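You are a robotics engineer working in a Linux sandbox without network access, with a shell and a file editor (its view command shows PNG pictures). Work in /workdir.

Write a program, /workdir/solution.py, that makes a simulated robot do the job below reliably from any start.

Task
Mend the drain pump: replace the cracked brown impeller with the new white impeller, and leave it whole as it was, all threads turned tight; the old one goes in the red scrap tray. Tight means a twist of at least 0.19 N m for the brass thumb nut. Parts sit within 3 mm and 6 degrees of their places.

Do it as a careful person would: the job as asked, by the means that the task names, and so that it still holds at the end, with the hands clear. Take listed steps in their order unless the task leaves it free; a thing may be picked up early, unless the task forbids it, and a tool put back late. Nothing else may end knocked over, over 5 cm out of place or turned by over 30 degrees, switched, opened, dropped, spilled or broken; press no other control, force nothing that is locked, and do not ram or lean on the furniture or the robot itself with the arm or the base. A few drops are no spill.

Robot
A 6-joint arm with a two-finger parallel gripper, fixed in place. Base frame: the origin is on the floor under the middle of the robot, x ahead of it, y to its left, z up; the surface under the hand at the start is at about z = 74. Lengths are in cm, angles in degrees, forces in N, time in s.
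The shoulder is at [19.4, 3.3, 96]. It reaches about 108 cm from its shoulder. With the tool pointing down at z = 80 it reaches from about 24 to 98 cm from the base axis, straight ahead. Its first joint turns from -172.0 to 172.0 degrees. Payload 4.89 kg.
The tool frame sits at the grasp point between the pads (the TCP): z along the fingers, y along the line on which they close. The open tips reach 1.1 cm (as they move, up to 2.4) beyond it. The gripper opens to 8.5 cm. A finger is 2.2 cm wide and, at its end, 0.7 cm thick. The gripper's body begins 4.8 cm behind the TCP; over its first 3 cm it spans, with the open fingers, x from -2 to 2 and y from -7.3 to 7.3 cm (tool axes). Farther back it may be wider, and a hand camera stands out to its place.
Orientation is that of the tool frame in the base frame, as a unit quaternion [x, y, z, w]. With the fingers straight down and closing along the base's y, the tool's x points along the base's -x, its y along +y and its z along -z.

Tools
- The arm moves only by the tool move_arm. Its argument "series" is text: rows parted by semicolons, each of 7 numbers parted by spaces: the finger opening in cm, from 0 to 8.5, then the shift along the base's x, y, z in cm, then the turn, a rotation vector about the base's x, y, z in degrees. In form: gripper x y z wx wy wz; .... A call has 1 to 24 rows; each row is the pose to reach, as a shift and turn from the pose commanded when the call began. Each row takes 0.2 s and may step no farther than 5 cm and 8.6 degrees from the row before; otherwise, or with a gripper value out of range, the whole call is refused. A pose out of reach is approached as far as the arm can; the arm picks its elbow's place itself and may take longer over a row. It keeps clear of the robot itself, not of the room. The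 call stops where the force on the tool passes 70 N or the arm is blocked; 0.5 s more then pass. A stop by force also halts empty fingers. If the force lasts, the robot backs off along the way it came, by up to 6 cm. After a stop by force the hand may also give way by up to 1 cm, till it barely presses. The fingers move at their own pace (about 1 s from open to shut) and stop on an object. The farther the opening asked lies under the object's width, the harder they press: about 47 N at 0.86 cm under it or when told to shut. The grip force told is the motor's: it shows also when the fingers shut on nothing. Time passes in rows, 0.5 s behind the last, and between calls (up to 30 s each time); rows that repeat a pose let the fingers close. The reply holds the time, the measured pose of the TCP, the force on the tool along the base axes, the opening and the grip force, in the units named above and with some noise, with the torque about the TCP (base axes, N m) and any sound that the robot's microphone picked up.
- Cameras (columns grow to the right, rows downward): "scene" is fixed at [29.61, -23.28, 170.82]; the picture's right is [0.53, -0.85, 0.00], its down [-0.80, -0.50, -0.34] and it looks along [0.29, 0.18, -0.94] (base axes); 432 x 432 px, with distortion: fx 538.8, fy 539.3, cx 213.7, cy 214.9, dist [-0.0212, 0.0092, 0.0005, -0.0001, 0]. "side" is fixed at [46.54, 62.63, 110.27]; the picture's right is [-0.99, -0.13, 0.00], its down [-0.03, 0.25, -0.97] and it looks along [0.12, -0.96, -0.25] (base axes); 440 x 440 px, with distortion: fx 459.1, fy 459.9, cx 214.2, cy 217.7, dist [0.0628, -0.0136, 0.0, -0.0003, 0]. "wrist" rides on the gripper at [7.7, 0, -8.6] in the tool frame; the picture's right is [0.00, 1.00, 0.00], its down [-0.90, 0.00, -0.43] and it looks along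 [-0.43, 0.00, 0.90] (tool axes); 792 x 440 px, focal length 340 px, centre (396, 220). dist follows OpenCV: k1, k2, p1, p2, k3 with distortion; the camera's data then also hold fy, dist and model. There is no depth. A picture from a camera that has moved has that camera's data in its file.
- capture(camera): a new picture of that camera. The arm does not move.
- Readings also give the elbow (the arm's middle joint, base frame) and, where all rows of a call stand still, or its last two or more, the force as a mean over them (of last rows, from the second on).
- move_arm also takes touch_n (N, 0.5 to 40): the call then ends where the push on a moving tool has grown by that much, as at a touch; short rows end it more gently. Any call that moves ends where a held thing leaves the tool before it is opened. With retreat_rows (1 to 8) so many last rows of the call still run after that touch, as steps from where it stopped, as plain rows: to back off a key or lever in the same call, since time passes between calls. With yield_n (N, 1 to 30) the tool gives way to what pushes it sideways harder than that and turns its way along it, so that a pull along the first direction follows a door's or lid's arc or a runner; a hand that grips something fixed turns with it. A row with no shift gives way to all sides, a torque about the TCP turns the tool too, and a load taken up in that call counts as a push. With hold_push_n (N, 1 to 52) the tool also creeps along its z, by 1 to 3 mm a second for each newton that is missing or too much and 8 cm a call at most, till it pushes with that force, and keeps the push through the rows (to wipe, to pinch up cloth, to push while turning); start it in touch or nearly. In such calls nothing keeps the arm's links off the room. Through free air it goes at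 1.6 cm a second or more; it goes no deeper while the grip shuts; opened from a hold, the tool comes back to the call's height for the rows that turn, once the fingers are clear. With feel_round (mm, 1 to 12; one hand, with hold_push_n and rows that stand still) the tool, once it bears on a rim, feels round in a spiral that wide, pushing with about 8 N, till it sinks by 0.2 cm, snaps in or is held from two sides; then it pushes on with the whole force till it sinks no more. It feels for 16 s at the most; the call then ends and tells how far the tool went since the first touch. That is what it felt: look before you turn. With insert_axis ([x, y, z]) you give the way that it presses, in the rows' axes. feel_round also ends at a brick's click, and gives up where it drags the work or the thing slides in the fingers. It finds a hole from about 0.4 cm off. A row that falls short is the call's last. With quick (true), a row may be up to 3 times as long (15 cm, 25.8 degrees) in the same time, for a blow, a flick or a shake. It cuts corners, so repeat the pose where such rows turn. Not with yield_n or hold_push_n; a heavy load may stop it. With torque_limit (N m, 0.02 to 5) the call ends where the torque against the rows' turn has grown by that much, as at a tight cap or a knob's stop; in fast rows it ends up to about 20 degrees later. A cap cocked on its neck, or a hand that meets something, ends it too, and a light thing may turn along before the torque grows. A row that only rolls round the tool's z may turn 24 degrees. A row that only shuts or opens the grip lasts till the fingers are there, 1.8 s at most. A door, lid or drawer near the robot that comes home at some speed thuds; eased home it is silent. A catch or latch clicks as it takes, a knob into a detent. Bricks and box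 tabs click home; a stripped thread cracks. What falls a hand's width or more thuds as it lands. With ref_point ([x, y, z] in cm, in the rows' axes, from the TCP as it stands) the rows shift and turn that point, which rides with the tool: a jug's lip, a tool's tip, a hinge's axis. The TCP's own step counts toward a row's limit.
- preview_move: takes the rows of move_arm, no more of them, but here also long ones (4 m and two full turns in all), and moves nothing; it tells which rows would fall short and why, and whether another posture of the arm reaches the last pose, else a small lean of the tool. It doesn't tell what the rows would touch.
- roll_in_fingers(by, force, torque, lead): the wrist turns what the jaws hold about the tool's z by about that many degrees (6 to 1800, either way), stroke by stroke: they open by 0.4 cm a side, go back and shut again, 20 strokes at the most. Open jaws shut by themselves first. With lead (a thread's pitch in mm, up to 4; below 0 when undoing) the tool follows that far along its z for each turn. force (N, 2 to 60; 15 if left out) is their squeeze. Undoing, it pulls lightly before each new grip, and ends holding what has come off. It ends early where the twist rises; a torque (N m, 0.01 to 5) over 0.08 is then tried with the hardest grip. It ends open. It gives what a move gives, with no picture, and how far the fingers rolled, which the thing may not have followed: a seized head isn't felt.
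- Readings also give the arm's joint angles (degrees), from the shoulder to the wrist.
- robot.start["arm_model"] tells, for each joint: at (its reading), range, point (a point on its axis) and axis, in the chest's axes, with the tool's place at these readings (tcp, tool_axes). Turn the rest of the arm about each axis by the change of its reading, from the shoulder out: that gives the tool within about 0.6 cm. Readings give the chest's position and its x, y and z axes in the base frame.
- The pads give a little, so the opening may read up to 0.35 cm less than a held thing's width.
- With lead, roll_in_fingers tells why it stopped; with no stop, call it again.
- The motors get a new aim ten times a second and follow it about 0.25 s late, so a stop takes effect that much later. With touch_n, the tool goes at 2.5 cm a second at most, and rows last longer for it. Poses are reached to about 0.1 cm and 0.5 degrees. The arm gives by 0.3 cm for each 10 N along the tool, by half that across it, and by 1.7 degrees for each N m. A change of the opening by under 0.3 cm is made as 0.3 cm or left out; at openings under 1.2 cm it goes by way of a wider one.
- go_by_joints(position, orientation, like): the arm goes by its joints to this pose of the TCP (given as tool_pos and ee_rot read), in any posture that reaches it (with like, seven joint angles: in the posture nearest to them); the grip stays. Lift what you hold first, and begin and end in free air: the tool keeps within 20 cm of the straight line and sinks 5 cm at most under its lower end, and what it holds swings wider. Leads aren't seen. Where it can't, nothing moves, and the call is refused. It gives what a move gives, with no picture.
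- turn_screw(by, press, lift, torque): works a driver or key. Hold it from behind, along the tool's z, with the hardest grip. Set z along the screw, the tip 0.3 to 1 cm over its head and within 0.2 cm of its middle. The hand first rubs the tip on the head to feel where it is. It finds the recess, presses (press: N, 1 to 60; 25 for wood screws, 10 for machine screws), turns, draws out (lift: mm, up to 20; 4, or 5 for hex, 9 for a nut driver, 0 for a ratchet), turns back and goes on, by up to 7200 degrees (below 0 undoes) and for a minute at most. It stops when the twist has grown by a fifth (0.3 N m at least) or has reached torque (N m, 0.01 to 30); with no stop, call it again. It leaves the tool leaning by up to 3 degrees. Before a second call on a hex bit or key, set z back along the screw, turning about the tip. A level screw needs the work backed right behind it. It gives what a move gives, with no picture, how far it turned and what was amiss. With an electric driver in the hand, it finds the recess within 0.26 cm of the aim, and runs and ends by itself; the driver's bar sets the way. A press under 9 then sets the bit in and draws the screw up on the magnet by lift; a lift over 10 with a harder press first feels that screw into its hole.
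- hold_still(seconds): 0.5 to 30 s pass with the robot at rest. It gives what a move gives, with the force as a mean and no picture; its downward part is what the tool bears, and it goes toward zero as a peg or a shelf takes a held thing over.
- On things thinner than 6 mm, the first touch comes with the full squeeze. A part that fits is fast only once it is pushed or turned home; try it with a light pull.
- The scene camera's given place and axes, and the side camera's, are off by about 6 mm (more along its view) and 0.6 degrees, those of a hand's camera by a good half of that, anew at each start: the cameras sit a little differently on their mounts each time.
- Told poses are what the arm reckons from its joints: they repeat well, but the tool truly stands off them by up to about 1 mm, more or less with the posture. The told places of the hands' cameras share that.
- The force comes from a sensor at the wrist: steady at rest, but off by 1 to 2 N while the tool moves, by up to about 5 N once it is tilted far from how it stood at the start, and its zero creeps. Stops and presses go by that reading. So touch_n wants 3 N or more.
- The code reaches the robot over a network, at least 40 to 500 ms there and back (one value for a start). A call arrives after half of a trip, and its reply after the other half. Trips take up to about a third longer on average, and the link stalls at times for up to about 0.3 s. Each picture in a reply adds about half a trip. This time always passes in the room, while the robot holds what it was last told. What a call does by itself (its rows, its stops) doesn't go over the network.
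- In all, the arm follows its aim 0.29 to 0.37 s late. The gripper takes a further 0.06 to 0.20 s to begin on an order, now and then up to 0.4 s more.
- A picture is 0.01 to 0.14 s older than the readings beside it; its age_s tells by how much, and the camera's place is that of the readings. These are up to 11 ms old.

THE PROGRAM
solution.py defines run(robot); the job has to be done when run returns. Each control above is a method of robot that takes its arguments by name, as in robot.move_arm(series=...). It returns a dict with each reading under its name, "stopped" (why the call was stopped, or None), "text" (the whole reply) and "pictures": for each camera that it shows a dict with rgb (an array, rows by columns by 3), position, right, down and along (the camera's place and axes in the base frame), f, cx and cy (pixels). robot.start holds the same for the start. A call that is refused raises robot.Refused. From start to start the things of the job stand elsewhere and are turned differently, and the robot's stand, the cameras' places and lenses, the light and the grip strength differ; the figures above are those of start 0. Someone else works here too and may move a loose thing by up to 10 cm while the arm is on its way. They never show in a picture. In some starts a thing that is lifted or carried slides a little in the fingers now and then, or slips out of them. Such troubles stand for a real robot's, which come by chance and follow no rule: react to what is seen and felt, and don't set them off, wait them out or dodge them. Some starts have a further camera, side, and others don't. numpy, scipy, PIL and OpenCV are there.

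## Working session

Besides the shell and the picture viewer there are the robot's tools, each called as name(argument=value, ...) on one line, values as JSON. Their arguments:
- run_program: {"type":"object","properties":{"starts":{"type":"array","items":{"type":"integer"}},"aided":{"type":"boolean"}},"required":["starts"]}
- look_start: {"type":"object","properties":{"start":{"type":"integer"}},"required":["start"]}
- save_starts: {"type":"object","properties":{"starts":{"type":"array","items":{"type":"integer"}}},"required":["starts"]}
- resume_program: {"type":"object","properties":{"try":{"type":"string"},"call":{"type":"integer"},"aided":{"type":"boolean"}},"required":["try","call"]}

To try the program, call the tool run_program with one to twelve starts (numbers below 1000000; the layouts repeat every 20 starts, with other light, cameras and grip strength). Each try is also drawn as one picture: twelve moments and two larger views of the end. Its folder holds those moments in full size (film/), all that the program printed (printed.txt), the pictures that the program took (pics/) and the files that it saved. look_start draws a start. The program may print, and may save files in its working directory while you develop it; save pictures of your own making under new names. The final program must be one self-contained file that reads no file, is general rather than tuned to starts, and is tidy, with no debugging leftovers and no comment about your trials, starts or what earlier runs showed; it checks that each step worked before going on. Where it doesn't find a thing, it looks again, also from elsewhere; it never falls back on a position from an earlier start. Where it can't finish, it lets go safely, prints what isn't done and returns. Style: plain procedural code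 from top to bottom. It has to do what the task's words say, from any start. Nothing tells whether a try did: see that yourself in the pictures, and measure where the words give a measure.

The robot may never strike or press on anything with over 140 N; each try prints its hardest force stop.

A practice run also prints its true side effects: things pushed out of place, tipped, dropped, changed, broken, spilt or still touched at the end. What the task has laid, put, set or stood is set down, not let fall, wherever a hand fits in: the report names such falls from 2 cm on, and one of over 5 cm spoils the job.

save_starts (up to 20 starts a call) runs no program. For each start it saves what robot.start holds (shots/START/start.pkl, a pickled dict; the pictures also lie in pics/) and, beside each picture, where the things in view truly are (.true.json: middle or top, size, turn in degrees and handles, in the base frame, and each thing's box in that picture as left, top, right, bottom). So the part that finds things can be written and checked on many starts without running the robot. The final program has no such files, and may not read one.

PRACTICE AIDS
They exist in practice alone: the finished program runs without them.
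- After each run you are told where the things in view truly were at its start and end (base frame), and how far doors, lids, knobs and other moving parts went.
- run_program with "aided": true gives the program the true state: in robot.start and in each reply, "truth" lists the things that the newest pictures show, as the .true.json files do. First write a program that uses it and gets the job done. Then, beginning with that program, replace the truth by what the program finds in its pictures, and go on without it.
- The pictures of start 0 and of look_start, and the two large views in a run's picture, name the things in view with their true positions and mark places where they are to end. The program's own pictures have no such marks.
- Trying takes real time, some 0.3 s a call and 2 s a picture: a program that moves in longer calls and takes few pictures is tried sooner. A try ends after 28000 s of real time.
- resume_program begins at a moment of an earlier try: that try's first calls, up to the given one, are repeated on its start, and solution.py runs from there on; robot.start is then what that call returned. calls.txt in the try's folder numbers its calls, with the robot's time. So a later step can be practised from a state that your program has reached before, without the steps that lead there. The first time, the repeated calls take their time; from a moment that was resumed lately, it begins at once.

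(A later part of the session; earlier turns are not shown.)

View /tmp/a.png

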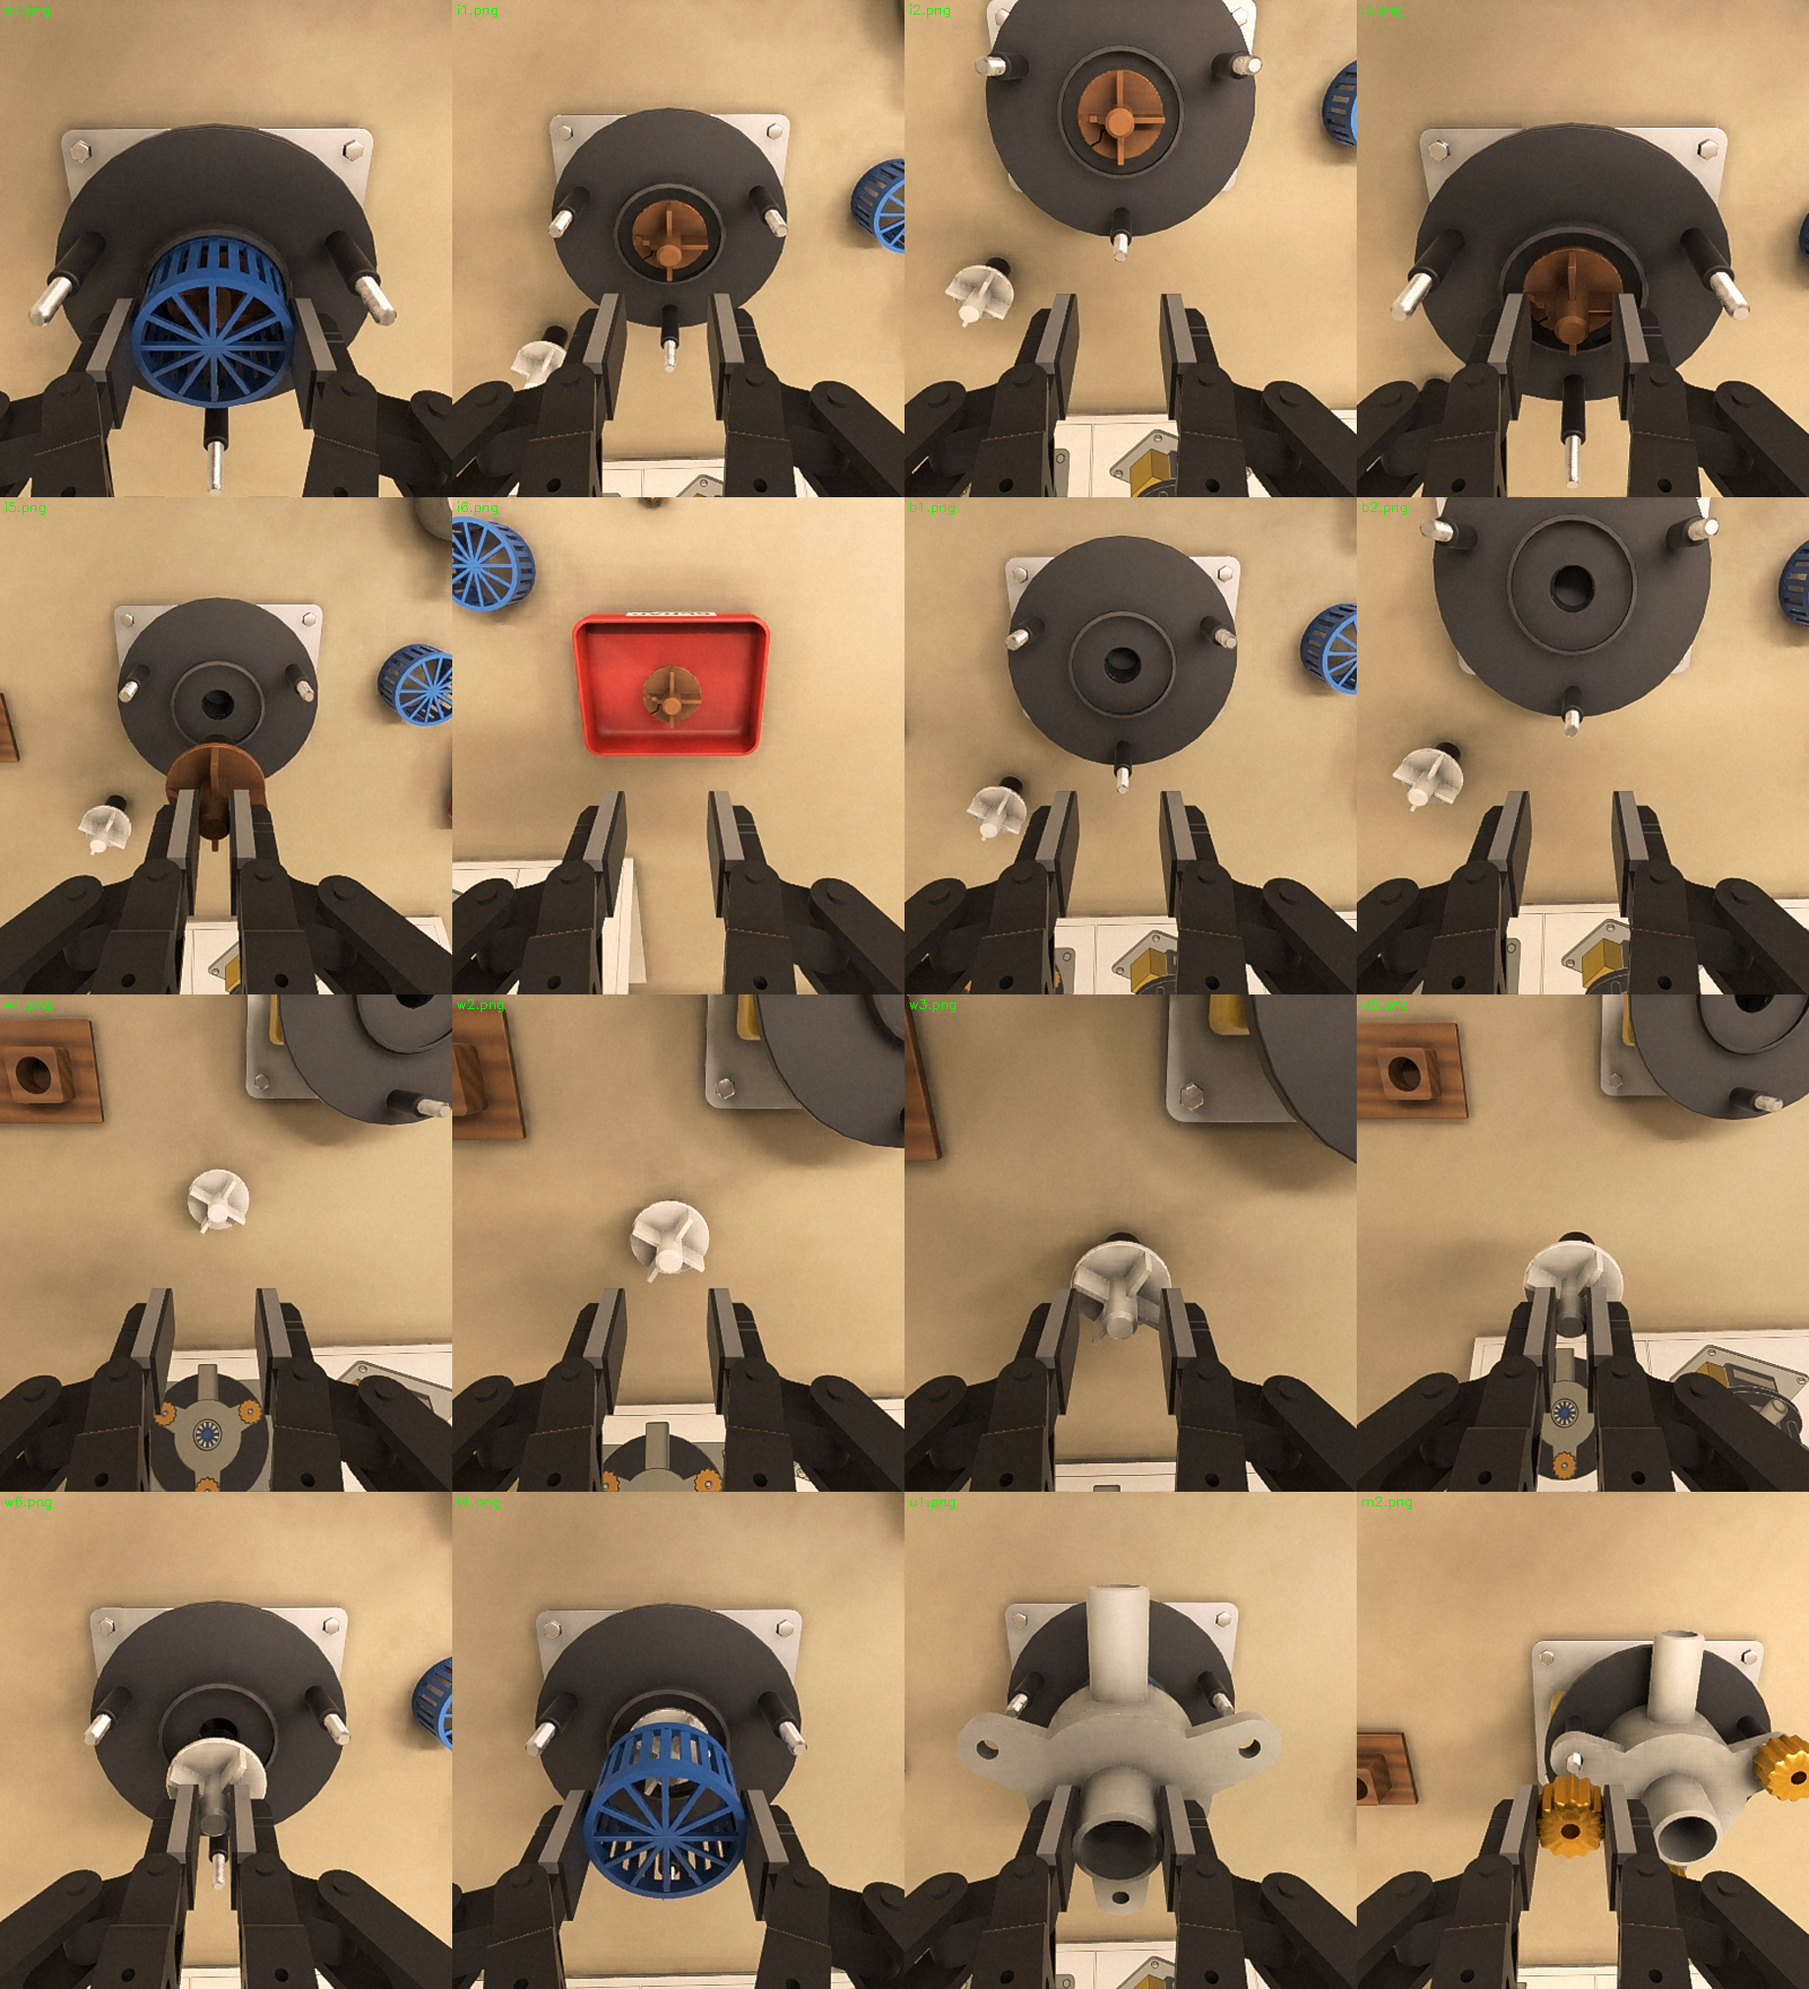

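```bash
cd /workdir; ls dev runs; grep -v '^    \[' runs/006_start0/printed.txt | cut -c1-120 | grep -E 'set|grip|up |insert| in |on stud|pull'; grep -v '^    \[' runs/006_start5/printed.txt | cut -c1-120 | grep -E 'set|grip|up |insert| in |on stud|pull'
```

```text
dev:
base.py
e1.py
e2.py
e3.py
e4.py
mm.py

runs:
002_start0
003_start0
004_start0
005_start0
006_start0
006_start5
006_start9
pull t 67.9 [60.54, -24.85, 87.15] F [-1.4, 4.1, -6.2] M [0.16, 0.09, -0.03] gap 2.39 36.4 j6 -165.4 
pull t 78.6 [60.53, -24.85, 87.24] F [-0.9, 4.8, -5.7] M [-0.07, 0.2, -0.02] gap 2.39 36.4 j6 -165.3 
pull t 89.4 [60.6, -24.99, 87.64] F [-0.2, -0.7, -1.0] M [0.11, -0.02, -0.01] gap 2.39 32.7 j6 -165.3 
set t 98.2 [50.53, 0.97, 76.73] F [0.2, 0.0, 1.2] M [0.02, 0.0, 0.0] gap 2.39 33.4 j6 -16.2 stopped in row 1: the force 
pull t 164.6 [53.35, -20.33, 87.59] F [0.1, 0.0, -1.1] M [0.01, 0.03, -0.01] gap 2.39 35.7 j6 -164.7 
set t 172.9 [44.56, 1.02, 76.72] F [0.9, -0.1, 0.3] M [0.02, 0.02, -0.01] gap 2.39 36.2 j6 -18.9 stopped in row 1: the f
pull t 223.7 [53.37, -29.59, 87.12] F [1.2, -1.0, -9.1] M [0.07, 0.16, 0.0] gap 2.57 39.0 j6 -164.9 
pull t 234.2 [53.38, -29.6, 87.2] F [0.3, -0.5, -9.2] M [0.06, -0.02, 0.0] gap 2.57 42.7 j6 -164.8 
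pull t 244.7 [53.34, -29.62, 87.6] F [-0.7, 0.1, -0.8] M [-0.02, -0.1, 0.0] gap 2.39 41.2 j6 -164.8 
set t 253.6 [38.51, 1.03, 76.62] F [0.1, -0.6, 1.1] M [0.12, 0.02, 0.02] gap 2.39 40.3 j6 -22.7 stopped in row 1: the fo
housing grip t 262.8 [55.54, -25.02, 86.83] F [-0.5, 0.0, 0.0] M [0.06, -0.06, 0.03] gap 3.01 47.0 j6 -40.7 
housing up t 265.4 [55.52, -25.02, 94.02] F [0.3, 0.3, -1.1] M [-0.05, 0.04, -0.02] gap 3.01 46.6 j6 -40.7 
set t 270.5 [42.55, -9.03, 80.85] F [0.0, 0.1, 1.3] M [0.04, 0.0, 0.01] gap 3.01 47.2 j6 -34.6 stopped in row 1: the for
strainer grip t 279.9 [55.5, -25.02, 83.9] F [0.0, -0.3, 0.0] M [0.08, 0.01, 0.01] gap 5.24 17.1 j6 -40.8 
up t 282.7 [55.44, -24.99, 91.98] F [-0.5, -0.3, -0.8] M [0.07, -0.07, 0.0] gap 5.24 16.9 j6 -40.8 
set t 287.4 [55.54, -10.0, 77.8] F [0.4, -0.1, 0.2] M [0.02, 0.07, 0.0] gap 5.24 17.1 j6 -26.8 stopped in row 1: the for
old grip t 298.4 [55.47, -25.0, 84.26] F [0.3, -0.3, 0.0] M [0.05, 0.03, 0.02] gap 1.21 46.8 j6 -40.8 
pull t 300.2 [55.48, -25.02, 85.22] F [-0.4, -0.3, -1.5] M [0.05, -0.04, -0.01] gap 1.21 46.9 j6 -40.8 
up t 302.8 [55.45, -24.96, 94.07] F [0.1, 0.1, -1.2] M [0.01, 0.02, -0.01] gap 1.21 46.5 j6 -40.8 
set t 308.4 [63.55, 2.0, 81.85] F [0.1, -0.3, -0.2] M [0.06, -0.01, 0.02] gap 1.21 46.9 j6 -11.5 stopped in row 1: the f
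new grip t 321.6 [65.82, -23.76, 81.45] F [-0.5, -0.8, -0.1] M [0.07, -0.07, 0.01] gap 1.21 46.9 j6 -33.7 
insert t 329.6 [55.48, -24.99, 84.22] F [0.4, -0.2, 0.1] M [0.04, 0.02, 0.02] gap 1.21 47.1 j6 -40.8 stopped in row 2: t
strainer in t 345.1 [55.52, -25.07, 84.4] F [0.4, 0.1, -1.1] M [0.01, 0.05, 0.0] gap 5.24 16.9 j6 -40.8 stopped in row 2
housing in t 361.4 [55.57, -24.92, 86.89] F [-0.1, -0.5, -0.4] M [0.05, -0.03, 0.02] gap 3.01 46.5 j6 -40.7 stopped in r
on stud t 380.0 [60.6, -24.98, 87.65] F [-0.3, 0.3, -1.1] M [0.1, 0.02, 0.01] gap 2.39 40.1 j6 -165.2 stopped in row 1: 
do6 t 442.6 [60.56, -24.91, 86.72] F [0.2, 0.3, -0.6] M [0.13, -0.19, -0.11] gap 2.39 36.6 j6 135.3 stopped in row 15: t
on stud t 470.9 [53.35, -20.43, 87.48] F [0.8, 0.1, -0.2] M [-0.04, 0.08, 0.0] gap 2.39 40.5 j6 -164.7 stopped in row 1:
do6 t 534.7 [53.43, -20.31, 86.53] F [1.1, 0.9, -0.5] M [-0.09, 0.06, -0.08] gap 2.57 42.0 j6 141.2 stopped in row 15: t
on stud t 566.9 [53.36, -29.69, 86.52] F [-0.3, -0.1, -0.9] M [0.01, -0.04, 0.02] gap 1.55 0.0 j6 -165.1 
do1 t 582.5 [53.22, -29.63, 86.36] F [0.3, -0.1, 0.8] M [0.05, -0.03, 0.01] gap 1.55 0.1 j6 -53.9 stopped in row 7: the 
pull t 79.7 [60.63, -20.02, 87.56] F [0.7, -0.7, -0.8] M [0.11, 0.09, -0.01] gap 2.39 34.3 j6 -165.0 
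set t 88.3 [50.48, 6.0, 76.59] F [0.6, -0.6, 1.0] M [0.07, 0.08, 0.03] gap 2.39 33.9 j6 -9.6 stopped in row 1: the force
pull t 154.9 [53.42, -15.42, 87.58] F [1.3, -1.3, -1.0] M [0.19, 0.16, 0.02] gap 2.39 34.2 j6 -165.1 
set t 163.3 [44.59, 6.01, 76.65] F [2.0, 0.1, 1.1] M [0.01, 0.17, -0.01] gap 2.39 34.2 j6 -11.2 stopped in row 1: the fo
pull t 229.5 [53.36, -24.64, 87.62] F [0.9, -0.5, -0.5] M [0.09, 0.1, 0.01] gap 2.39 34.2 j6 -165.2 
set t 238.6 [38.49, 5.97, 76.62] F [1.4, -0.6, 0.5] M [0.08, 0.14, 0.03] gap 2.39 34.4 j6 -13.5 stopped in row 1: the fo
housing grip t 247.7 [55.55, -20.03, 86.86] F [1.7, -0.9, 0.9] M [0.1, 0.23, 0.01] gap 2.99 34.7 j6 -36.4 
housing up t 250.3 [55.54, -19.99, 94.02] F [0.8, -1.3, -1.4] M [0.2, 0.1, 0.01] gap 2.99 34.7 j6 -36.4 
set t 255.5 [42.6, -4.01, 80.84] F [0.6, -0.1, 1.5] M [0.02, 0.08, 0.04] gap 2.99 34.6 j6 -27.6 stopped in row 1: the fo
strainer grip t 264.7 [55.51, -20.0, 83.91] F [1.0, -0.6, 1.1] M [0.1, 0.14, 0.03] gap 5.24 20.3 j6 -36.5 
up t 267.5 [55.44, -19.97, 92.08] F [1.0, -0.4, -0.7] M [0.06, 0.14, 0.0] gap 5.24 19.7 j6 -36.5 
set t 272.2 [55.5, -4.97, 77.92] F [1.0, -0.6, 1.5] M [0.11, 0.12, -0.01] gap 5.24 20.0 j6 -21.3 stopped in row 1: the f
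old grip t 283.4 [55.52, -20.02, 84.24] F [1.3, -0.6, 2.0] M [0.07, 0.15, 0.0] gap 1.2 34.9 j6 -36.7 
pull t 285.1 [55.51, -20.02, 85.18] F [0.8, -0.4, -0.9] M [0.08, 0.09, 0.0] gap 1.2 35.0 j6 -36.7 
up t 287.7 [55.49, -20.02, 93.99] F [1.2, -0.3, -0.4] M [0.06, 0.16, -0.01] gap 1.2 34.9 j6 -36.7 
set t 293.5 [63.51, 7.03, 81.84] F [0.7, 0.1, 0.9] M [0.02, 0.07, -0.01] gap 1.2 34.8 j6 -6.5 stopped in row 1: the forc
new grip t 307.0 [66.9, -29.33, 81.47] F [0.8, -0.8, 2.6] M [0.07, 0.04, 0.01] gap 1.2 35.0 j6 -37.2 
insert t 315.2 [55.55, -20.09, 84.27] F [1.2, 0.1, 0.9] M [0.0, 0.11, -0.01] gap 1.2 35.1 j6 -36.7 stopped in row 2: the
strainer in t 331.2 [55.52, -20.01, 83.9] F [1.2, -0.1, 1.6] M [0.04, 0.12, 0.0] gap 5.24 20.2 j6 -36.7 stopped in row 2
housing in t 347.5 [55.52, -19.99, 86.82] F [0.3, 0.2, 1.1] M [-0.01, 0.07, 0.01] gap 2.99 34.4 j6 -36.7 stopped in row 
on stud t 368.4 [60.62, -19.97, 87.25] F [0.3, -3.4, 0.7] M [0.07, 0.1, 0.01] gap 2.39 33.9 j6 -165.0 stopped in row 1: 
do6 t 425.7 [60.62, -20.02, 86.49] F [0.1, -0.8, -0.2] M [-0.12, -0.01, -0.24] gap 2.39 34.7 j6 28.5 stopped in row 11: 
on stud t 452.5 [53.37, -15.39, 87.24] F [0.8, -0.5, 0.6] M [0.01, 0.0, 0.01] gap 2.39 34.2 j6 -164.7 stopped in row 1: 
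do6 t 509.2 [53.39, -15.37, 86.49] F [2.4, -2.5, 0.3] M [0.13, 0.21, -0.06] gap 2.39 34.1 j6 -28.2 stopped in row 8: the
on stud t 542.2 [53.41, -24.68, 87.23] F [1.1, -0.3, 1.6] M [0.09, 0.13, 0.03] gap 2.39 34.1 j6 -164.8 stopped in row 1:
do6 t 598.3 [53.31, -24.57, 86.54] F [0.2, 0.0, 1.5] M [-0.06, 0.28, -0.05] gap 2.39 34.4 j6 2.3 stopped in row 10: the 
```

```bash
cd /workdir; python3 -c "
import pickle
for i in (1,3,7,15): 
    s=pickle.load(open(f'shots/{i}/start.pkl','rb')); print(s['arm_model']['point'][:2],s['arm_model']['range'][-1],s['chest position'])"
cat > dev/base2.py <<'E'
import numpy as np, cv2, pickle
from scipy.spatial.transform import Rotation as Rot
DOWN = Rot.from_quat([0,1,0,0])
S = {}
def wrap(a): return (a+180)%360-180
def aim(h,lean=0): return Rot.from_euler('ZY',[h,-lean],degrees=True)*DOWN
def here(): return np.array(S['r']['tool_pos'],float)
def attitude(): return Rot.from_quat(S['r']['ee_rot'])
def azimuth(p):
    x,y=p[0]-6,p[1]
    return np.degrees(np.arctan2(y,x)-np.arcsin(13.3/np.hypot(x,y)))
def heading_now():
    y=attitude().apply([0,1,0]); h=np.degrees(np.arctan2(y[1],y[0]))-90
    j=S['r']['joint angles']; near=j[0]-j[6]
    return near+wrap(h-near)
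def send(rs,**kw):
    S['r']=S['robot'].move_arm(series='; '.join('%.2f %.3f %.3f %.3f %.3f %.3f %.3f'%tuple(r) for r in rs),**kw)
    S['g']=rs[-1][0]
    for k in S['r']:
        if k not in S['keys']: S['keys'].add(k); print('NEWKEY',k,S['r'][k] if k!='truth' else '')
        elif 'sound' in k or 'hear' in k: print('SOUND',S['r']['time'],S['r'][k])
    return S['r']
def spin(by,dz=0,g=None,per=23.9,shift=(0,0),**kw):
    g=S['g'] if g is None else g
    n=int(np.ceil(abs(by)/per)); d=np.array([*shift,dz])
    return send([[g,0,0,0,0,0,0]]*(g!=S['g'])+[[g,*(d*(i+1)/n),0,0,by*(i+1)/n] for i in range(n)],**kw)
def grip(g): return send([[g,0,0,0,0,0,0]])
def go(p,h=None,lean=0,g=None,step=4.0,**kw):
    p=np.array(p,float); g=S['g'] if g is None else g
    if h is None: h=heading_now()
    h=azimuth(p)+wrap(h-azimuth(p))
    spare=np.linalg.norm(p-here())/step*8+16
    dh=h-heading_now()
    if abs(dh)>spare+40:
        j6=S['r']['joint angles'][6]
        spin(np.clip(dh,j6-170,j6+170))
    p0,h0=here(),heading_now()
    R0=attitude(); tilt0=Rot.from_euler('z',-h0,degrees=True)*R0
    w=(aim(0,lean)*tilt0.inv()).as_rotvec(degrees=True)
    n=max(1,int(np.ceil(max(np.linalg.norm(p-p0)/step,np.hypot(np.linalg.norm(w),h-h0)/8))))
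    pose=lambda f:(p0+f*(p-p0),Rot.from_euler('z',h0+f*(h-h0),degrees=True)*Rot.from_rotvec(f*w,degrees=True)*tilt0)
    for k in range(0,n,24):
        a,A=pose(k/n); rs=[]
        for i in range(k,min(n,k+24)):
            b,B=pose((i+1)/n); rs.append([g,*(b-a),*(B*A.inv()).as_rotvec(degrees=True)])
        if send(rs,**kw)['stopped']: break
    return S['r']
def settle(p,h,lean=0):
    for i in range(3):
        if np.linalg.norm(here()-p)<.04 and (aim(h,lean)*attitude().inv()).magnitude()<.005: break
        go(p,h,lean)
def snap(name,cam='wrist'):
    r=S['robot'].capture(camera=cam)
    pic=r['pictures'][cam]; S['n']+=1
    pickle.dump(dict(pic=pic,r={k:v for k,v in S['r'].items() if k not in('pictures','truth')},truth=r.get('truth')),open('%03d_%s.pkl'%(S['n'],name),'wb'))
    S['truth']=r.get('truth')
    return pic
def sh(tag):
    r=S['r']; print(tag,'t',r['time'],r['tool_pos'],'F',r['force'],'M',r['moment'],'gap',r['finger_gap'],r['gripper_force'],'j6',r['joint angles'][-1],(r['stopped'] or '')[:70])
def init(robot):
    S.update(robot=robot,r=robot.start,g=8.5,n=0,keys=set(robot.start),truth=robot.start.get('truth'))
E
cat > dev/e5.py <<'E'
def tr(key): return [t for t in S['truth'] if key in t['name']]
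def near(key,p):
    o=tr(key)
    return min(o,key=lambda t:np.linalg.norm(np.array(t['centre'])-p)) if o else None
def axis_of(t):
    a=np.radians(t['yaw']); return np.array(t['centre'])+(np.array([-np.sin(a),np.cos(a),0])*.6 if 'hous' in t['name'] else 0)
def inhand(key,tag):
    snap(tag); t=near(key,here())
    if t is None: print('INHAND',tag,'not seen'); return False
    d=attitude().inv().apply(axis_of(t)-here())
    print('INHAND',tag,S['r']['time'],d.round(2),'tilt',t['tilt'],'yaw',round(wrap(t['yaw']-heading_now())),'gap',S['r']['finger_gap'],t['centre'])
    return np.linalg.norm(d)<6 and S['r']['gripper_force']>3
G={'nut':(4.5,1.6,1.85),'hous':(5,1.5,3.4),'strai':(6.8,5.0,2.2),'white':(3,0,4.5),'crack':(3,0,4.5)}
def pick(key,p,h):
    op,shut,up=G[key]; p=np.array(p,float)
    for i in range(4):
        go([*here()[:2],max(here()[2],p[2]+up+10,91)],g=op)
        go([*p[:2],here()[2]],h); snap('far_'+key); t=near(key,p)
        if t is None or t['tilt']>8: print('GIVEUP',key,t); raise StopIteration
        q=axis_of(t)
        if np.linalg.norm(q[:2]-p[:2])>.5: print('MOVED far',key,p,q,S['r']['time'])
        p=q
        if key=='hous': h=t['yaw']+90
        go(p+[0,0,up+4.5],h); snap('near_'+key); q=axis_of(near(key,p))
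        if np.linalg.norm(q-p)>.5: print('MOVED near',key,p,q,S['r']['time']); p=q; continue
        go(p+[0,0,up],h,step=1.5); snap('at_'+key); q=axis_of(near(key,p))
        if np.linalg.norm(q-p)>.5: print('MOVED at',key,p,q,S['r']['time']); p=q; continue
        grip(shut); inhand(key,'grip_'+key); return
    raise StopIteration
def carry(key,to,h,zs):
    for i in range(3):
        go([*here()[:2],zs],step=2)
        if S['r']['stopped']: sh('STOP lift')
        ok=inhand(key,'lift_'+key)
        if ok:
            go([*to[:2],zs],h)
            if S['r']['stopped']: sh('STOP carry')
            ok=inhand(key,'carried_'+key)
        if ok:
            go([to[0],to[1],to[2]],h,step=2)
            if S['r']['stopped']: sh('STOP lower')
            ok=inhand(key,'lowered_'+key)
        if ok: return
        send([[S['g'],0,0,0,0,0,0]]*5); go([*here()[:2],100]); snap('lost'); snap('lost','scene'); print('LOST',key,tr(key))
        t=near(key,here()-[0,0,20]); pick(key,axis_of(t),h)
def down(key,dz):
    go(here()-[0,0,dz],touch_n=4); sh('set '+key); inhand(key,'set_'+key); grip(G[key][0]); go([*here()[:2],91]); snap('left_'+key); print('   left',near(key,here()-[0,0,12]))
def moments(n=3):
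    o=[S['r']['moment'][2]]
    for i in range(n-1): o.append(send([[S['g'],0,0,0,0,0,0]])['moment'][2])
    return o
def run(robot):
    try: job(robot)
    except StopIteration: print('ended early')
def job(robot):
    init(robot)
    h=tr('grey')[0]; psi=h['yaw']; th=psi+90
    Rz=Rot.from_euler('z',psi,degrees=True).as_matrix()[:2,:2]
    c=axis_of(h)[:2]
    P=lambda x,y: c+Rz@[x,y]
    nuts=[P(0,5.1),P(-4.62,-2.155),P(4.62,-2.155)]
    nt=np.array([t['centre'][:2] for t in tr('nut')])
    if len(nt)==3: c=c+0.75*(nt.mean(0)-np.mean(nuts,0)); nuts=[P(0,5.1),P(-4.62,-2.155),P(4.62,-2.155)]
    w=np.array(tr('white')[0]['centre']); mode=int(round(here()[0]*100))%4; print('mode',mode)
    park=[P(-26,-5),P(-26,-11),P(-26,-17)]; hp=P(-16,-13); sp=P(-15,0)
    go([*here()[:2],108]); go([*c,108],th); snap('c0'); snap('c0','scene')
    for z,a,f in [(93,0,3),(93,110,3),(93,-110,3),(100,-60,-3),(100,60,7)]:
        go([*(c+f*np.array([np.cos(np.radians(th+a)),np.sin(np.radians(th+a))])),z],th+a); snap('cal')
    for k in range(3):
        go([*nuts[k],91],th,g=3.5); spin(S['r']['joint angles'][-1]-165)
        go([*nuts[k],86.65],step=1.5); f0=S['r']['force'][2]
        for i in range(12):
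            if i==0:
                grip(1.6); m=[]
                if k==0:
                    for j in range(8): m.append(spin(3)['moment'][2])
                    print('BREAK',m)
                else: spin(24,per=8)
                spin(306,0.085+0.3)
            else: spin(330,0.092+0.3,g=1.6)
            sh('undo%d'%i)
            if i>4 and S['r']['force'][2]>f0-3: break
            d=np.array([*nuts[k],86.65+.092*(i+1)])-here()
            spin(-330,-0.3,g=3.4)
        go([*nuts[k],89.5]); inhand('nut','off')
        carry('nut',[*park[k],77.6],th,89.5); down('nut',1.5)
    pick('hous',[*c,83.4],th); carry('hous',[*hp,81.8],th,93); down('hous',1.5)
    pick('strai',[*c,81.7],th); carry('strai',[*sp,78.9],th,90); down('strai',1.5)
    pick('crack',[*c,79.85],th); carry('crack',[*P(-27,8),82.9],th,93.5); down('crack',1.6)
    go([*P(0,3),93],th); snap('empty')
    pick('white',w,th); carry('white',[*c,88.3],th,93.5); down('white',4.5)
    pick('strai',[*sp,75.7],th); carry('strai',[*c,87.6],th,90); down('strai',4.2)
    pick('hous',[*hp,77.4],th); carry('hous',[*c,90.8],th,93); down('hous',4.5)
    for k in range(3):
        pick('nut',[*park[k],74.8],th); carry('nut',[*nuts[k],88.4],th,89.5)
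        spin(S['r']['joint angles'][-1]+165); settle([*nuts[k],88.4],heading_now()); go([*nuts[k],86.9],touch_n=4); sh('on stud')
        spin(-330,-0.092,hold_push_n=5,torque_limit=.1); sh('do0'); snap('started'); print(near('nut',here()))
        for i in range(1,10):
            spin(330,0,g=3.4); go([*nuts[k],87.2-.092*i])
            spin(-330,-0.092,g=2.25 if mode%2 else 1.6,torque_limit=.1,per=23.9 if i<6 else 14.4); sh('do%d'%i)
            if S['r']['stopped']: break
        grip(3.4)
        j6=S['r']['joint angles'][-1]
        if j6>60: spin(90)
        grip(1.6); m=[]
        for i in range(30):
            spin(-3); mm=moments(2); m.append((mm,S['r']['finger_gap']))
            if np.mean(mm)>(.3 if k<2 or mode<2 else 1.5): break
        print('TIGHT',m)
        if k==1:
            grip(3.4); grip(1.6); print('BREAK2',[spin(3)['moment'][2] for j in range(10)])
        grip(3.4); go([*nuts[k],91]); snap('tight')
    go([*c,100],th); snap('end')
E
cat dev/base2.py dev/e5.py > solution.py
```

```text
[[6.0, 0.0, 0.0], [-5.91, 6.97, 0.0]] [-175.0, 175.0] [-0.01, -0.01, 96.0]
[[6.0, 0.0, 0.0], [-7.76, -0.99, 0.0]] [-175.0, 175.0] [-0.0, 0.01, 95.98]
[[6.0, 0.0, 0.0], [11.0, 12.86, 0.0]] [-175.0, 175.0] [0.0, 0.01, 96.01]
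[[6.0, 0.0, 0.0], [-7.25, 3.84, 0.0]] [-175.0, 175.0] [0.01, 0.0, 96.01]
```

run_program(starts=[1,3,6,7,8,10,11,12,13,14,15,16], aided=true)

```text
start 1: the program ran to its end; ended at 947 s after 558 calls; force stops 0; side effects: none; picture: runs/007_start1/film.png
truly, at the start (base frame, cm): new white impeller middle [78.7, 23.7, 77.0], turned -81.0 degrees; blue lint strainer middle [64.0, 21.6, 81.7], turned -45.0 degrees; grey pump housing middle [63.6, 21.1, 83.4], turned -45.0 degrees; brass thumb nut middle [67.6, 25.2, 84.8], turned -45.0 degrees; brass thumb nut middle [59.2, 23.3, 84.8], turned -45.0 degrees; brass thumb nut middle [65.7, 16.8, 84.8], turned -45.0 degrees; cracked brown impeller middle [64.0, 21.6, 79.8], turned -45.0 degrees; scrap top [50.6, 46.3, 74.4], turned -45.0 degrees; red scrap tray middle [50.6, 46.3, 75.7], turned -45.0 degrees
truly, at the end (base frame, cm): new white impeller middle [64.0, 21.6, 79.8], turned -80.0 degrees; blue lint strainer middle [64.0, 21.6, 81.7], turned -40.0 degrees; grey pump housing middle [63.5, 21.2, 83.4], turned -45.0 degrees; brass thumb nut middle [67.6, 25.2, 84.8], turned 27.0 degrees; brass thumb nut middle [59.2, 23.3, 84.9], turned -101.0 degrees; brass thumb nut middle [65.7, 16.8, 84.9], turned 53.0 degrees; cracked brown impeller middle [50.6, 46.3, 77.4], turned -45.0 degrees; scrap top [50.6, 46.3, 74.4], turned -45.0 degrees; wooden impeller stand middle [83.6, 7.6, 75.4], turned -45.0 degrees; leaflet middle [82.5, 46.9, 87.3], turned -48.0 degrees; red scrap tray middle [50.6, 46.3, 75.7], turned -45.0 degrees
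0.05, 0.04], 2.39), ([0.07, 0.06], 2.39), ([0.04, 0.02], 2.39), ([0.05, 0.03], 2.39), ([0.06, 0.03], 2.39), ([0.04, 0.02], 2.39), ([0.06, 0.04], 2.39), ([0.07, 0.05], 2.39), ([0.06, 0.04], 2.39), ([0.06, 0.05], 2.39)]
BREAK2 [-0.02, -0.03, -0.03, -0.03, -0.03, -0.02, -0.03, -0.04, -0.04, -0.04]
MOVED near nut [33.6 27.9 74.8] [40.2 23.1 74.8] 781.5
MOVED far nut [40.2 23.1 74.8] [41.5 22.1 74.8] 785.0
INHAND grip_nut 792.2 [ 0.03 -0.01  1.85] tilt 0 yaw -75 gap 2.51 [41.5, 22.1, 74.8]
INHAND lift_nut 795.0 [ 0.04 -0.03  1.9 ] tilt 0 yaw -75 gap 2.51 [41.5, 22.1, 87.6]
INHAND carried_nut 797.9 [-0.    0.01  1.86] tilt 0 yaw -75 gap 2.51 [65.7, 16.7, 87.6]
INHAND lowered_nut 799.5 [0.06 0.02 1.82] tilt 0 yaw -75 gap 2.51 [65.7, 16.8, 86.6]
on stud t 807.4 [65.82, 16.73, 87.24] F [-0.6, 0.9, 0.5] M [-0.05, -0.14, 0.03] gap 2.43 35.4 j6 -164.4 stopped in row 1: the force on the tool changed by as much as was aske
do0 t 811.8 [65.81, 16.77, 87.14] F [3.8, 1.6, 3.6] M [-0.17, -0.12, 0.04] gap 2.39 35.6 j6 165.4 
{'name': 'brass thumb nut', 'centre': [65.7, 16.8, 85.3], 'size': [2.6, 2.6, 1.6], 'yaw': 132.0, 'tilt': 0, 'foot_top_z': [84.5, 86.1]}
do1 t 822.4 [65.72, 16.74, 87.05] F [-0.6, 0.9, 0.5] M [-0.14, -0.13, 0.04] gap 2.55 18.0 j6 165.7 
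do2 t 832.8 [65.69, 16.74, 86.88] F [-2.3, -1.6, -0.2] M [-0.15, -0.16, 0.02] gap 2.58 17.7 j6 166.1 
do3 t 843.4 [65.68, 16.72, 86.82] F [-1.2, 1.4, 0.0] M [-0.15, -0.13, 0.03] gap 2.39 17.2 j6 165.4 
do4 t 854.8 [65.81, 16.75, 86.76] F [1.6, -0.4, -0.2] M [-0.2, -0.17, 0.06] gap 2.39 18.7 j6 165.6 
NEWKEY stopped in row 8 the torque grew by the amount asked; the commanded pose is now the measured one
do5 t 864.4 [65.74, 16.76, 86.79] F [-0.8, 0.7, 0.5] M [-0.09, -0.18, -0.05] gap 2.55 18.3 j6 -26.9 stopped in row 8: the torque grew by the amount asked; the commanded p
TIGHT [([0.06, 0.03], 2.55), ([0.05, 0.02], 2.55), ([0.06, 0.03], 2.55), ([0.06, 0.03], 2.55), ([0.07, 0.04], 2.55), ([0.06, 0.02], 2.55), ([0.05, 0.03], 2.55), ([0.05, 0.02], 2.55), ([0.04, 0.0], 2.55), ([0.06, 0.0], 2.55), ([0.04, 0.02], 2.55), ([0.06, 0.02], 2.55), ([0.05, 0.02], 2.55), ([0.06, 0.0], 2.55), ([0.06, 0.01], 2.55), ([0.05, -0.01], 2.55), ([0.07, 0.0], 2.55), ([0.06, 0.01], 2.55), ([0.06, 0.01], 2.55), ([0.05, -0.01], 2.55), ([0.05, 0.03], 2.55), ([0.03, 0.0], 2.51), ([-0.04, -0.03], 2.47), ([0.05, 0.0], 2.39), ([0.03, 0.01], 2.39), ([0.07, 0.04], 2.39), ([0.05, 0.02], 2.39), ([0.07, 0.03], 2.39), ([0.06, 0.03], 2.39), ([0.05, 0.04], 2.39)]

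start 3: the program ran to its end; ended at 762 s after 530 calls; force stops 0; side effects: none; picture: runs/007_start3/film.png
truly, at the start (base frame, cm): new white impeller middle [34.3, 39.0, 77.0], turned -68.0 degrees; blue lint strainer middle [30.0, 55.5, 81.7], turned 0.0 degrees; grey pump housing middle [30.0, 54.9, 83.4], turned 0.0 degrees; brass thumb nut middle [30.0, 60.6, 84.8], turned 0.0 degrees; brass thumb nut middle [25.4, 53.3, 84.8], turned 0.0 degrees; brass thumb nut middle [34.6, 53.3, 84.8], turned 0.0 degrees; scrap top [3.0, 63.5, 74.4], turned 0.0 degrees; red scrap tray middle [3.0, 63.5, 75.7], turned 0.0 degrees
truly, at the end (base frame, cm): new white impeller middle [30.1, 55.5, 79.8], turned -68.0 degrees; blue lint strainer middle [30.0, 55.5, 81.7], turned 0.0 degrees; grey pump housing middle [30.0, 54.9, 83.4], turned 0.0 degrees; brass thumb nut middle [30.0, 60.6, 84.8], turned 86.0 degrees; brass thumb nut middle [25.4, 53.3, 85.0], turned 71.0 degrees; brass thumb nut middle [34.6, 53.3, 84.9], turned 41.0 degrees; cracked brown impeller middle [3.0, 63.5, 77.4], turned -1.0 degrees; scrap top [3.0, 63.5, 74.4], turned 0.0 degrees; wooden impeller stand middle [53.8, 59.5, 75.4], turned 0.0 degrees; leaflet middle [20.5, 86.8, 87.3], turned 5.0 degrees; red scrap tray middle [3.0, 63.5, 75.7], turned 0.0 degrees
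6), ([0.07, 0.03], 2.56), ([0.03, 0.03], 2.56), ([0.04, 0.02], 2.56), ([0.03, 0.02], 2.56), ([0.03, 0.02], 2.56), ([0.01, -0.01], 2.56), ([0.02, 0.01], 2.56), ([0.02, 0.01], 2.56), ([0.01, 0.0], 2.56), ([0.02, 0.01], 2.56), ([0.03, 0.01], 2.56), ([0.01, -0.01], 2.56), ([0.02, 0.01], 2.56), ([0.04, 0.02], 2.56), ([0.03, 0.0], 2.56), ([0.01, 0.01], 2.56)]
BREAK2 [-0.05, -0.04, -0.05, -0.05, -0.04, -0.07, -0.05, -0.05, -0.04, -0.06]
INHAND grip_nut 632.9 [-0.03 -0.07  1.84] tilt 0 yaw -67 gap 2.4 [4.1, 38.6, 74.8]
INHAND lift_nut 635.2 [ 0.01 -0.03  1.82] tilt 1 yaw -67 gap 2.4 [4.0, 38.5, 87.7]
INHAND carried_nut 637.8 [0.07 0.02 1.8 ] tilt 1 yaw -67 gap 2.4 [34.7, 53.3, 87.7]
INHAND lowered_nut 638.8 [ 0.06 -0.07  1.8 ] tilt 0 yaw -67 gap 2.4 [34.6, 53.3, 86.6]
on stud t 645.0 [34.59, 53.33, 87.22] F [-0.8, 1.2, 1.0] M [-0.07, -0.13, 0.0] gap 2.4 26.5 j6 -164.8 stopped in row 1: the force on the tool changed by as much as was aske
do0 t 650.0 [34.61, 53.32, 87.11] F [-1.1, 0.6, 5.8] M [-0.13, 0.01, 0.01] gap 2.4 26.9 j6 165.2 
{'name': 'brass thumb nut', 'centre': [34.6, 53.3, 85.3], 'size': [2.6, 2.6, 1.6], 'yaw': 177.0, 'tilt': 0, 'foot_top_z': [84.5, 86.1]}
do1 t 660.3 [34.62, 53.31, 87.06] F [-0.2, 0.8, 0.1] M [-0.09, 0.0, 0.01] gap 2.56 28.9 j6 164.9 
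do2 t 670.0 [34.63, 53.39, 86.93] F [0.3, -0.2, 1.2] M [-0.02, 0.03, 0.0] gap 2.56 30.8 j6 165.0 
do3 t 679.7 [34.6, 53.28, 86.77] F [-0.3, 0.5, 0.5] M [-0.08, 0.03, 0.02] gap 2.4 26.6 j6 164.7 
do4 t 689.9 [34.64, 53.39, 86.73] F [-2.3, 3.0, 0.4] M [-0.15, -0.03, 0.01] gap 2.56 29.0 j6 164.8 
NEWKEY stopped in row 9 the torque grew by the amount asked; the commanded pose is now the measured one
do5 t 698.9 [34.61, 53.33, 86.7] F [-1.1, 0.9, 0.3] M [-0.13, -0.13, -0.06] gap 2.56 31.7 j6 0.9 stopped in row 9: the torque grew by the amount asked; the commanded p
TIGHT [([0.02, 0.0], 2.56), ([0.03, 0.01], 2.56), ([0.05, 0.01], 2.56), ([0.02, 0.02], 2.56), ([0.02, 0.01], 2.56), ([0.03, 0.0], 2.56), ([0.02, 0.01], 2.56), ([0.02, 0.01], 2.56), ([0.01, 0.0], 2.56), ([0.01, 0.0], 2.56), ([0.02, 0.01], 2.56), ([0.02, 0.01], 2.56), ([0.02, 0.0], 2.56), ([0.03, 0.02], 2.56), ([0.04, 0.02], 2.56), ([0.03, 0.01], 2.56), ([0.03, 0.0], 2.56), ([0.03, 0.02], 2.56), ([0.04, 0.01], 2.56), ([0.04, 0.02], 2.56), ([0.03, 0.01], 2.56), ([0.02, 0.01], 2.56), ([0.02, 0.0], 2.56), ([0.02, 0.02], 2.56), ([0.03, 0.0], 2.56), ([0.02, 0.01], 2.56), ([0.01, 0.01], 2.56), ([0.04, 0.0], 2.56), ([0.02, 0.0], 2.56), ([0.05, 0.02], 2.56)]

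start 6: the program ran to its end; ended at 977 s after 570 calls; force stops 0; side effects: none; picture: runs/007_start6/film.png
truly, at the start (base frame, cm): new white impeller middle [73.2, 9.0, 77.0], turned -10.0 degrees; blue lint strainer middle [64.0, 21.6, 81.7], turned -45.0 degrees; grey pump housing middle [63.6, 21.1, 83.4], turned -45.0 degrees; brass thumb nut middle [67.6, 25.2, 84.8], turned -45.0 degrees; brass thumb nut middle [59.2, 23.3, 84.8], turned -45.0 degrees; brass thumb nut middle [65.7, 16.8, 84.8], turned -45.0 degrees; scrap top [50.6, 46.3, 74.4], turned -45.0 degrees
truly, at the end (base frame, cm): new white impeller middle [64.0, 21.6, 79.8], turned -10.0 degrees; blue lint strainer middle [64.0, 21.5, 81.7], turned -46.0 degrees; grey pump housing middle [63.7, 21.2, 83.4], turned -45.0 degrees; brass thumb nut middle [67.6, 25.2, 84.8], turned 72.0 degrees; brass thumb nut middle [59.2, 23.3, 84.8], turned 122.0 degrees; brass thumb nut middle [65.7, 16.8, 84.8], turned 95.0 degrees; cracked brown impeller middle [50.6, 46.3, 77.4], turned -45.0 degrees; scrap top [50.6, 46.3, 74.4], turned -45.0 degrees; wooden impeller stand middle [83.6, 7.6, 75.4], turned -45.0 degrees; leaflet middle [89.8, 38.5, 87.3], turned -35.0 degrees; red scrap tray middle [50.6, 46.3, 75.7], turned -45.0 degrees
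': 72.0, 'tilt': 0, 'foot_top_z': [84.0, 85.6]}, {'name': 'brass thumb nut', 'centre': [59.2, 23.3, 84.8], 'size': [2.6, 2.6, 1.6], 'yaw': 122.0, 'tilt': 0, 'foot_top_z': [84.0, 85.6]}, {'name': 'brass thumb nut', 'centre': [33.3, 27.6, 74.8], 'size': [2.6, 2.6, 1.6], 'yaw': -6.0, 'tilt': 0, 'foot_top_z': [74.0, 75.6]}]
INHAND grip_nut 809.4 [-0.07 -0.03  1.85] tilt 0 yaw -51 gap 2.56 [33.3, 27.6, 74.8]
INHAND lift_nut 812.2 [-0.11  0.03  1.85] tilt 1 yaw -51 gap 2.56 [33.3, 27.7, 87.6]
INHAND carried_nut 815.3 [-0.09  0.02  1.83] tilt 1 yaw -51 gap 2.56 [65.8, 16.8, 87.7]
INHAND lowered_nut 816.9 [-0.05 -0.08  1.88] tilt 0 yaw -52 gap 2.56 [65.8, 16.8, 86.5]
on stud t 824.7 [65.79, 16.78, 87.24] F [0.7, -0.1, 1.4] M [0.0, 0.09, 0.01] gap 2.52 33.7 j6 -165.3 stopped in row 1: the force on the tool changed by as much as was aske
do0 t 829.6 [65.77, 16.8, 87.15] F [3.2, 2.2, 2.2] M [-0.05, 0.12, 0.04] gap 2.52 41.2 j6 165.0 
{'name': 'brass thumb nut', 'centre': [65.7, 16.8, 85.3], 'size': [2.6, 2.6, 1.6], 'yaw': 141.0, 'tilt': 0, 'foot_top_z': [84.5, 86.1]}
do1 t 840.8 [65.71, 16.76, 87.09] F [-0.3, 0.4, -0.3] M [-0.02, -0.03, 0.02] gap 2.4 18.4 j6 164.5 
do2 t 851.2 [65.7, 16.8, 86.96] F [1.2, 0.4, -0.3] M [-0.03, 0.17, 0.04] gap 2.56 19.2 j6 164.7 
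do3 t 862.3 [65.73, 16.76, 86.84] F [0.7, -0.4, 0.2] M [0.06, 0.08, 0.04] gap 2.56 19.3 j6 164.9 
do4 t 873.6 [65.73, 16.8, 86.7] F [0.9, 0.6, 0.5] M [-0.11, 0.12, 0.02] gap 2.4 20.3 j6 164.6 
do5 t 884.9 [65.73, 16.76, 86.64] F [0.7, 0.6, 0.5] M [-0.07, 0.06, 0.03] gap 2.56 19.8 j6 164.5 
NEWKEY stopped in row 14 the torque grew by the amount asked; the commanded pose is now the measured one
do6 t 893.9 [65.71, 16.77, 86.61] F [0.4, 0.6, 0.4] M [-0.03, 0.04, -0.02] gap 2.48 17.3 j6 -14.4 stopped in row 14: the torque grew by the amount asked; the commanded 
TIGHT [([0.1, 0.08], 2.48), ([0.17, 0.13], 2.48), ([0.18, 0.16], 2.48), ([0.23, 0.15], 2.48), ([0.21, 0.24], 2.48), ([0.22, 0.1], 2.44), ([0.42, 0.17], 2.44), ([0.5, 0.45], 2.44), ([0.54, 0.21], 2.44), ([0.51, 0.26], 2.44), ([0.46, 0.46], 2.44), ([0.62, 0.29], 2.48), ([0.7, 0.37], 2.48), ([0.56, 0.31], 2.52), ([0.51, 0.39], 2.52), ([0.52, 0.38], 2.56), ([0.47, 0.2], 2.56), ([0.43, 0.25], 2.59), ([0.38, 0.11], 2.59), ([0.31, 0.24], 2.59), ([0.25, -0.03], 2.56), ([0.21, 0.04], 2.56), ([0.13, -0.15], 2.52), ([-0.18, -0.2], 2.52), ([-0.05, -0.3], 2.48), ([0.15, -0.12], 2.4), ([0.44, 0.22], 2.4), ([0.71, 0.44], 2.44), ([0.63, 0.38], 2.48), ([0.61, 0.35], 2.52)]

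start 7: the program ran to its end; ended at 1065 s after 592 calls; force stops 0; side effects: none; picture: runs/007_start7/film.png
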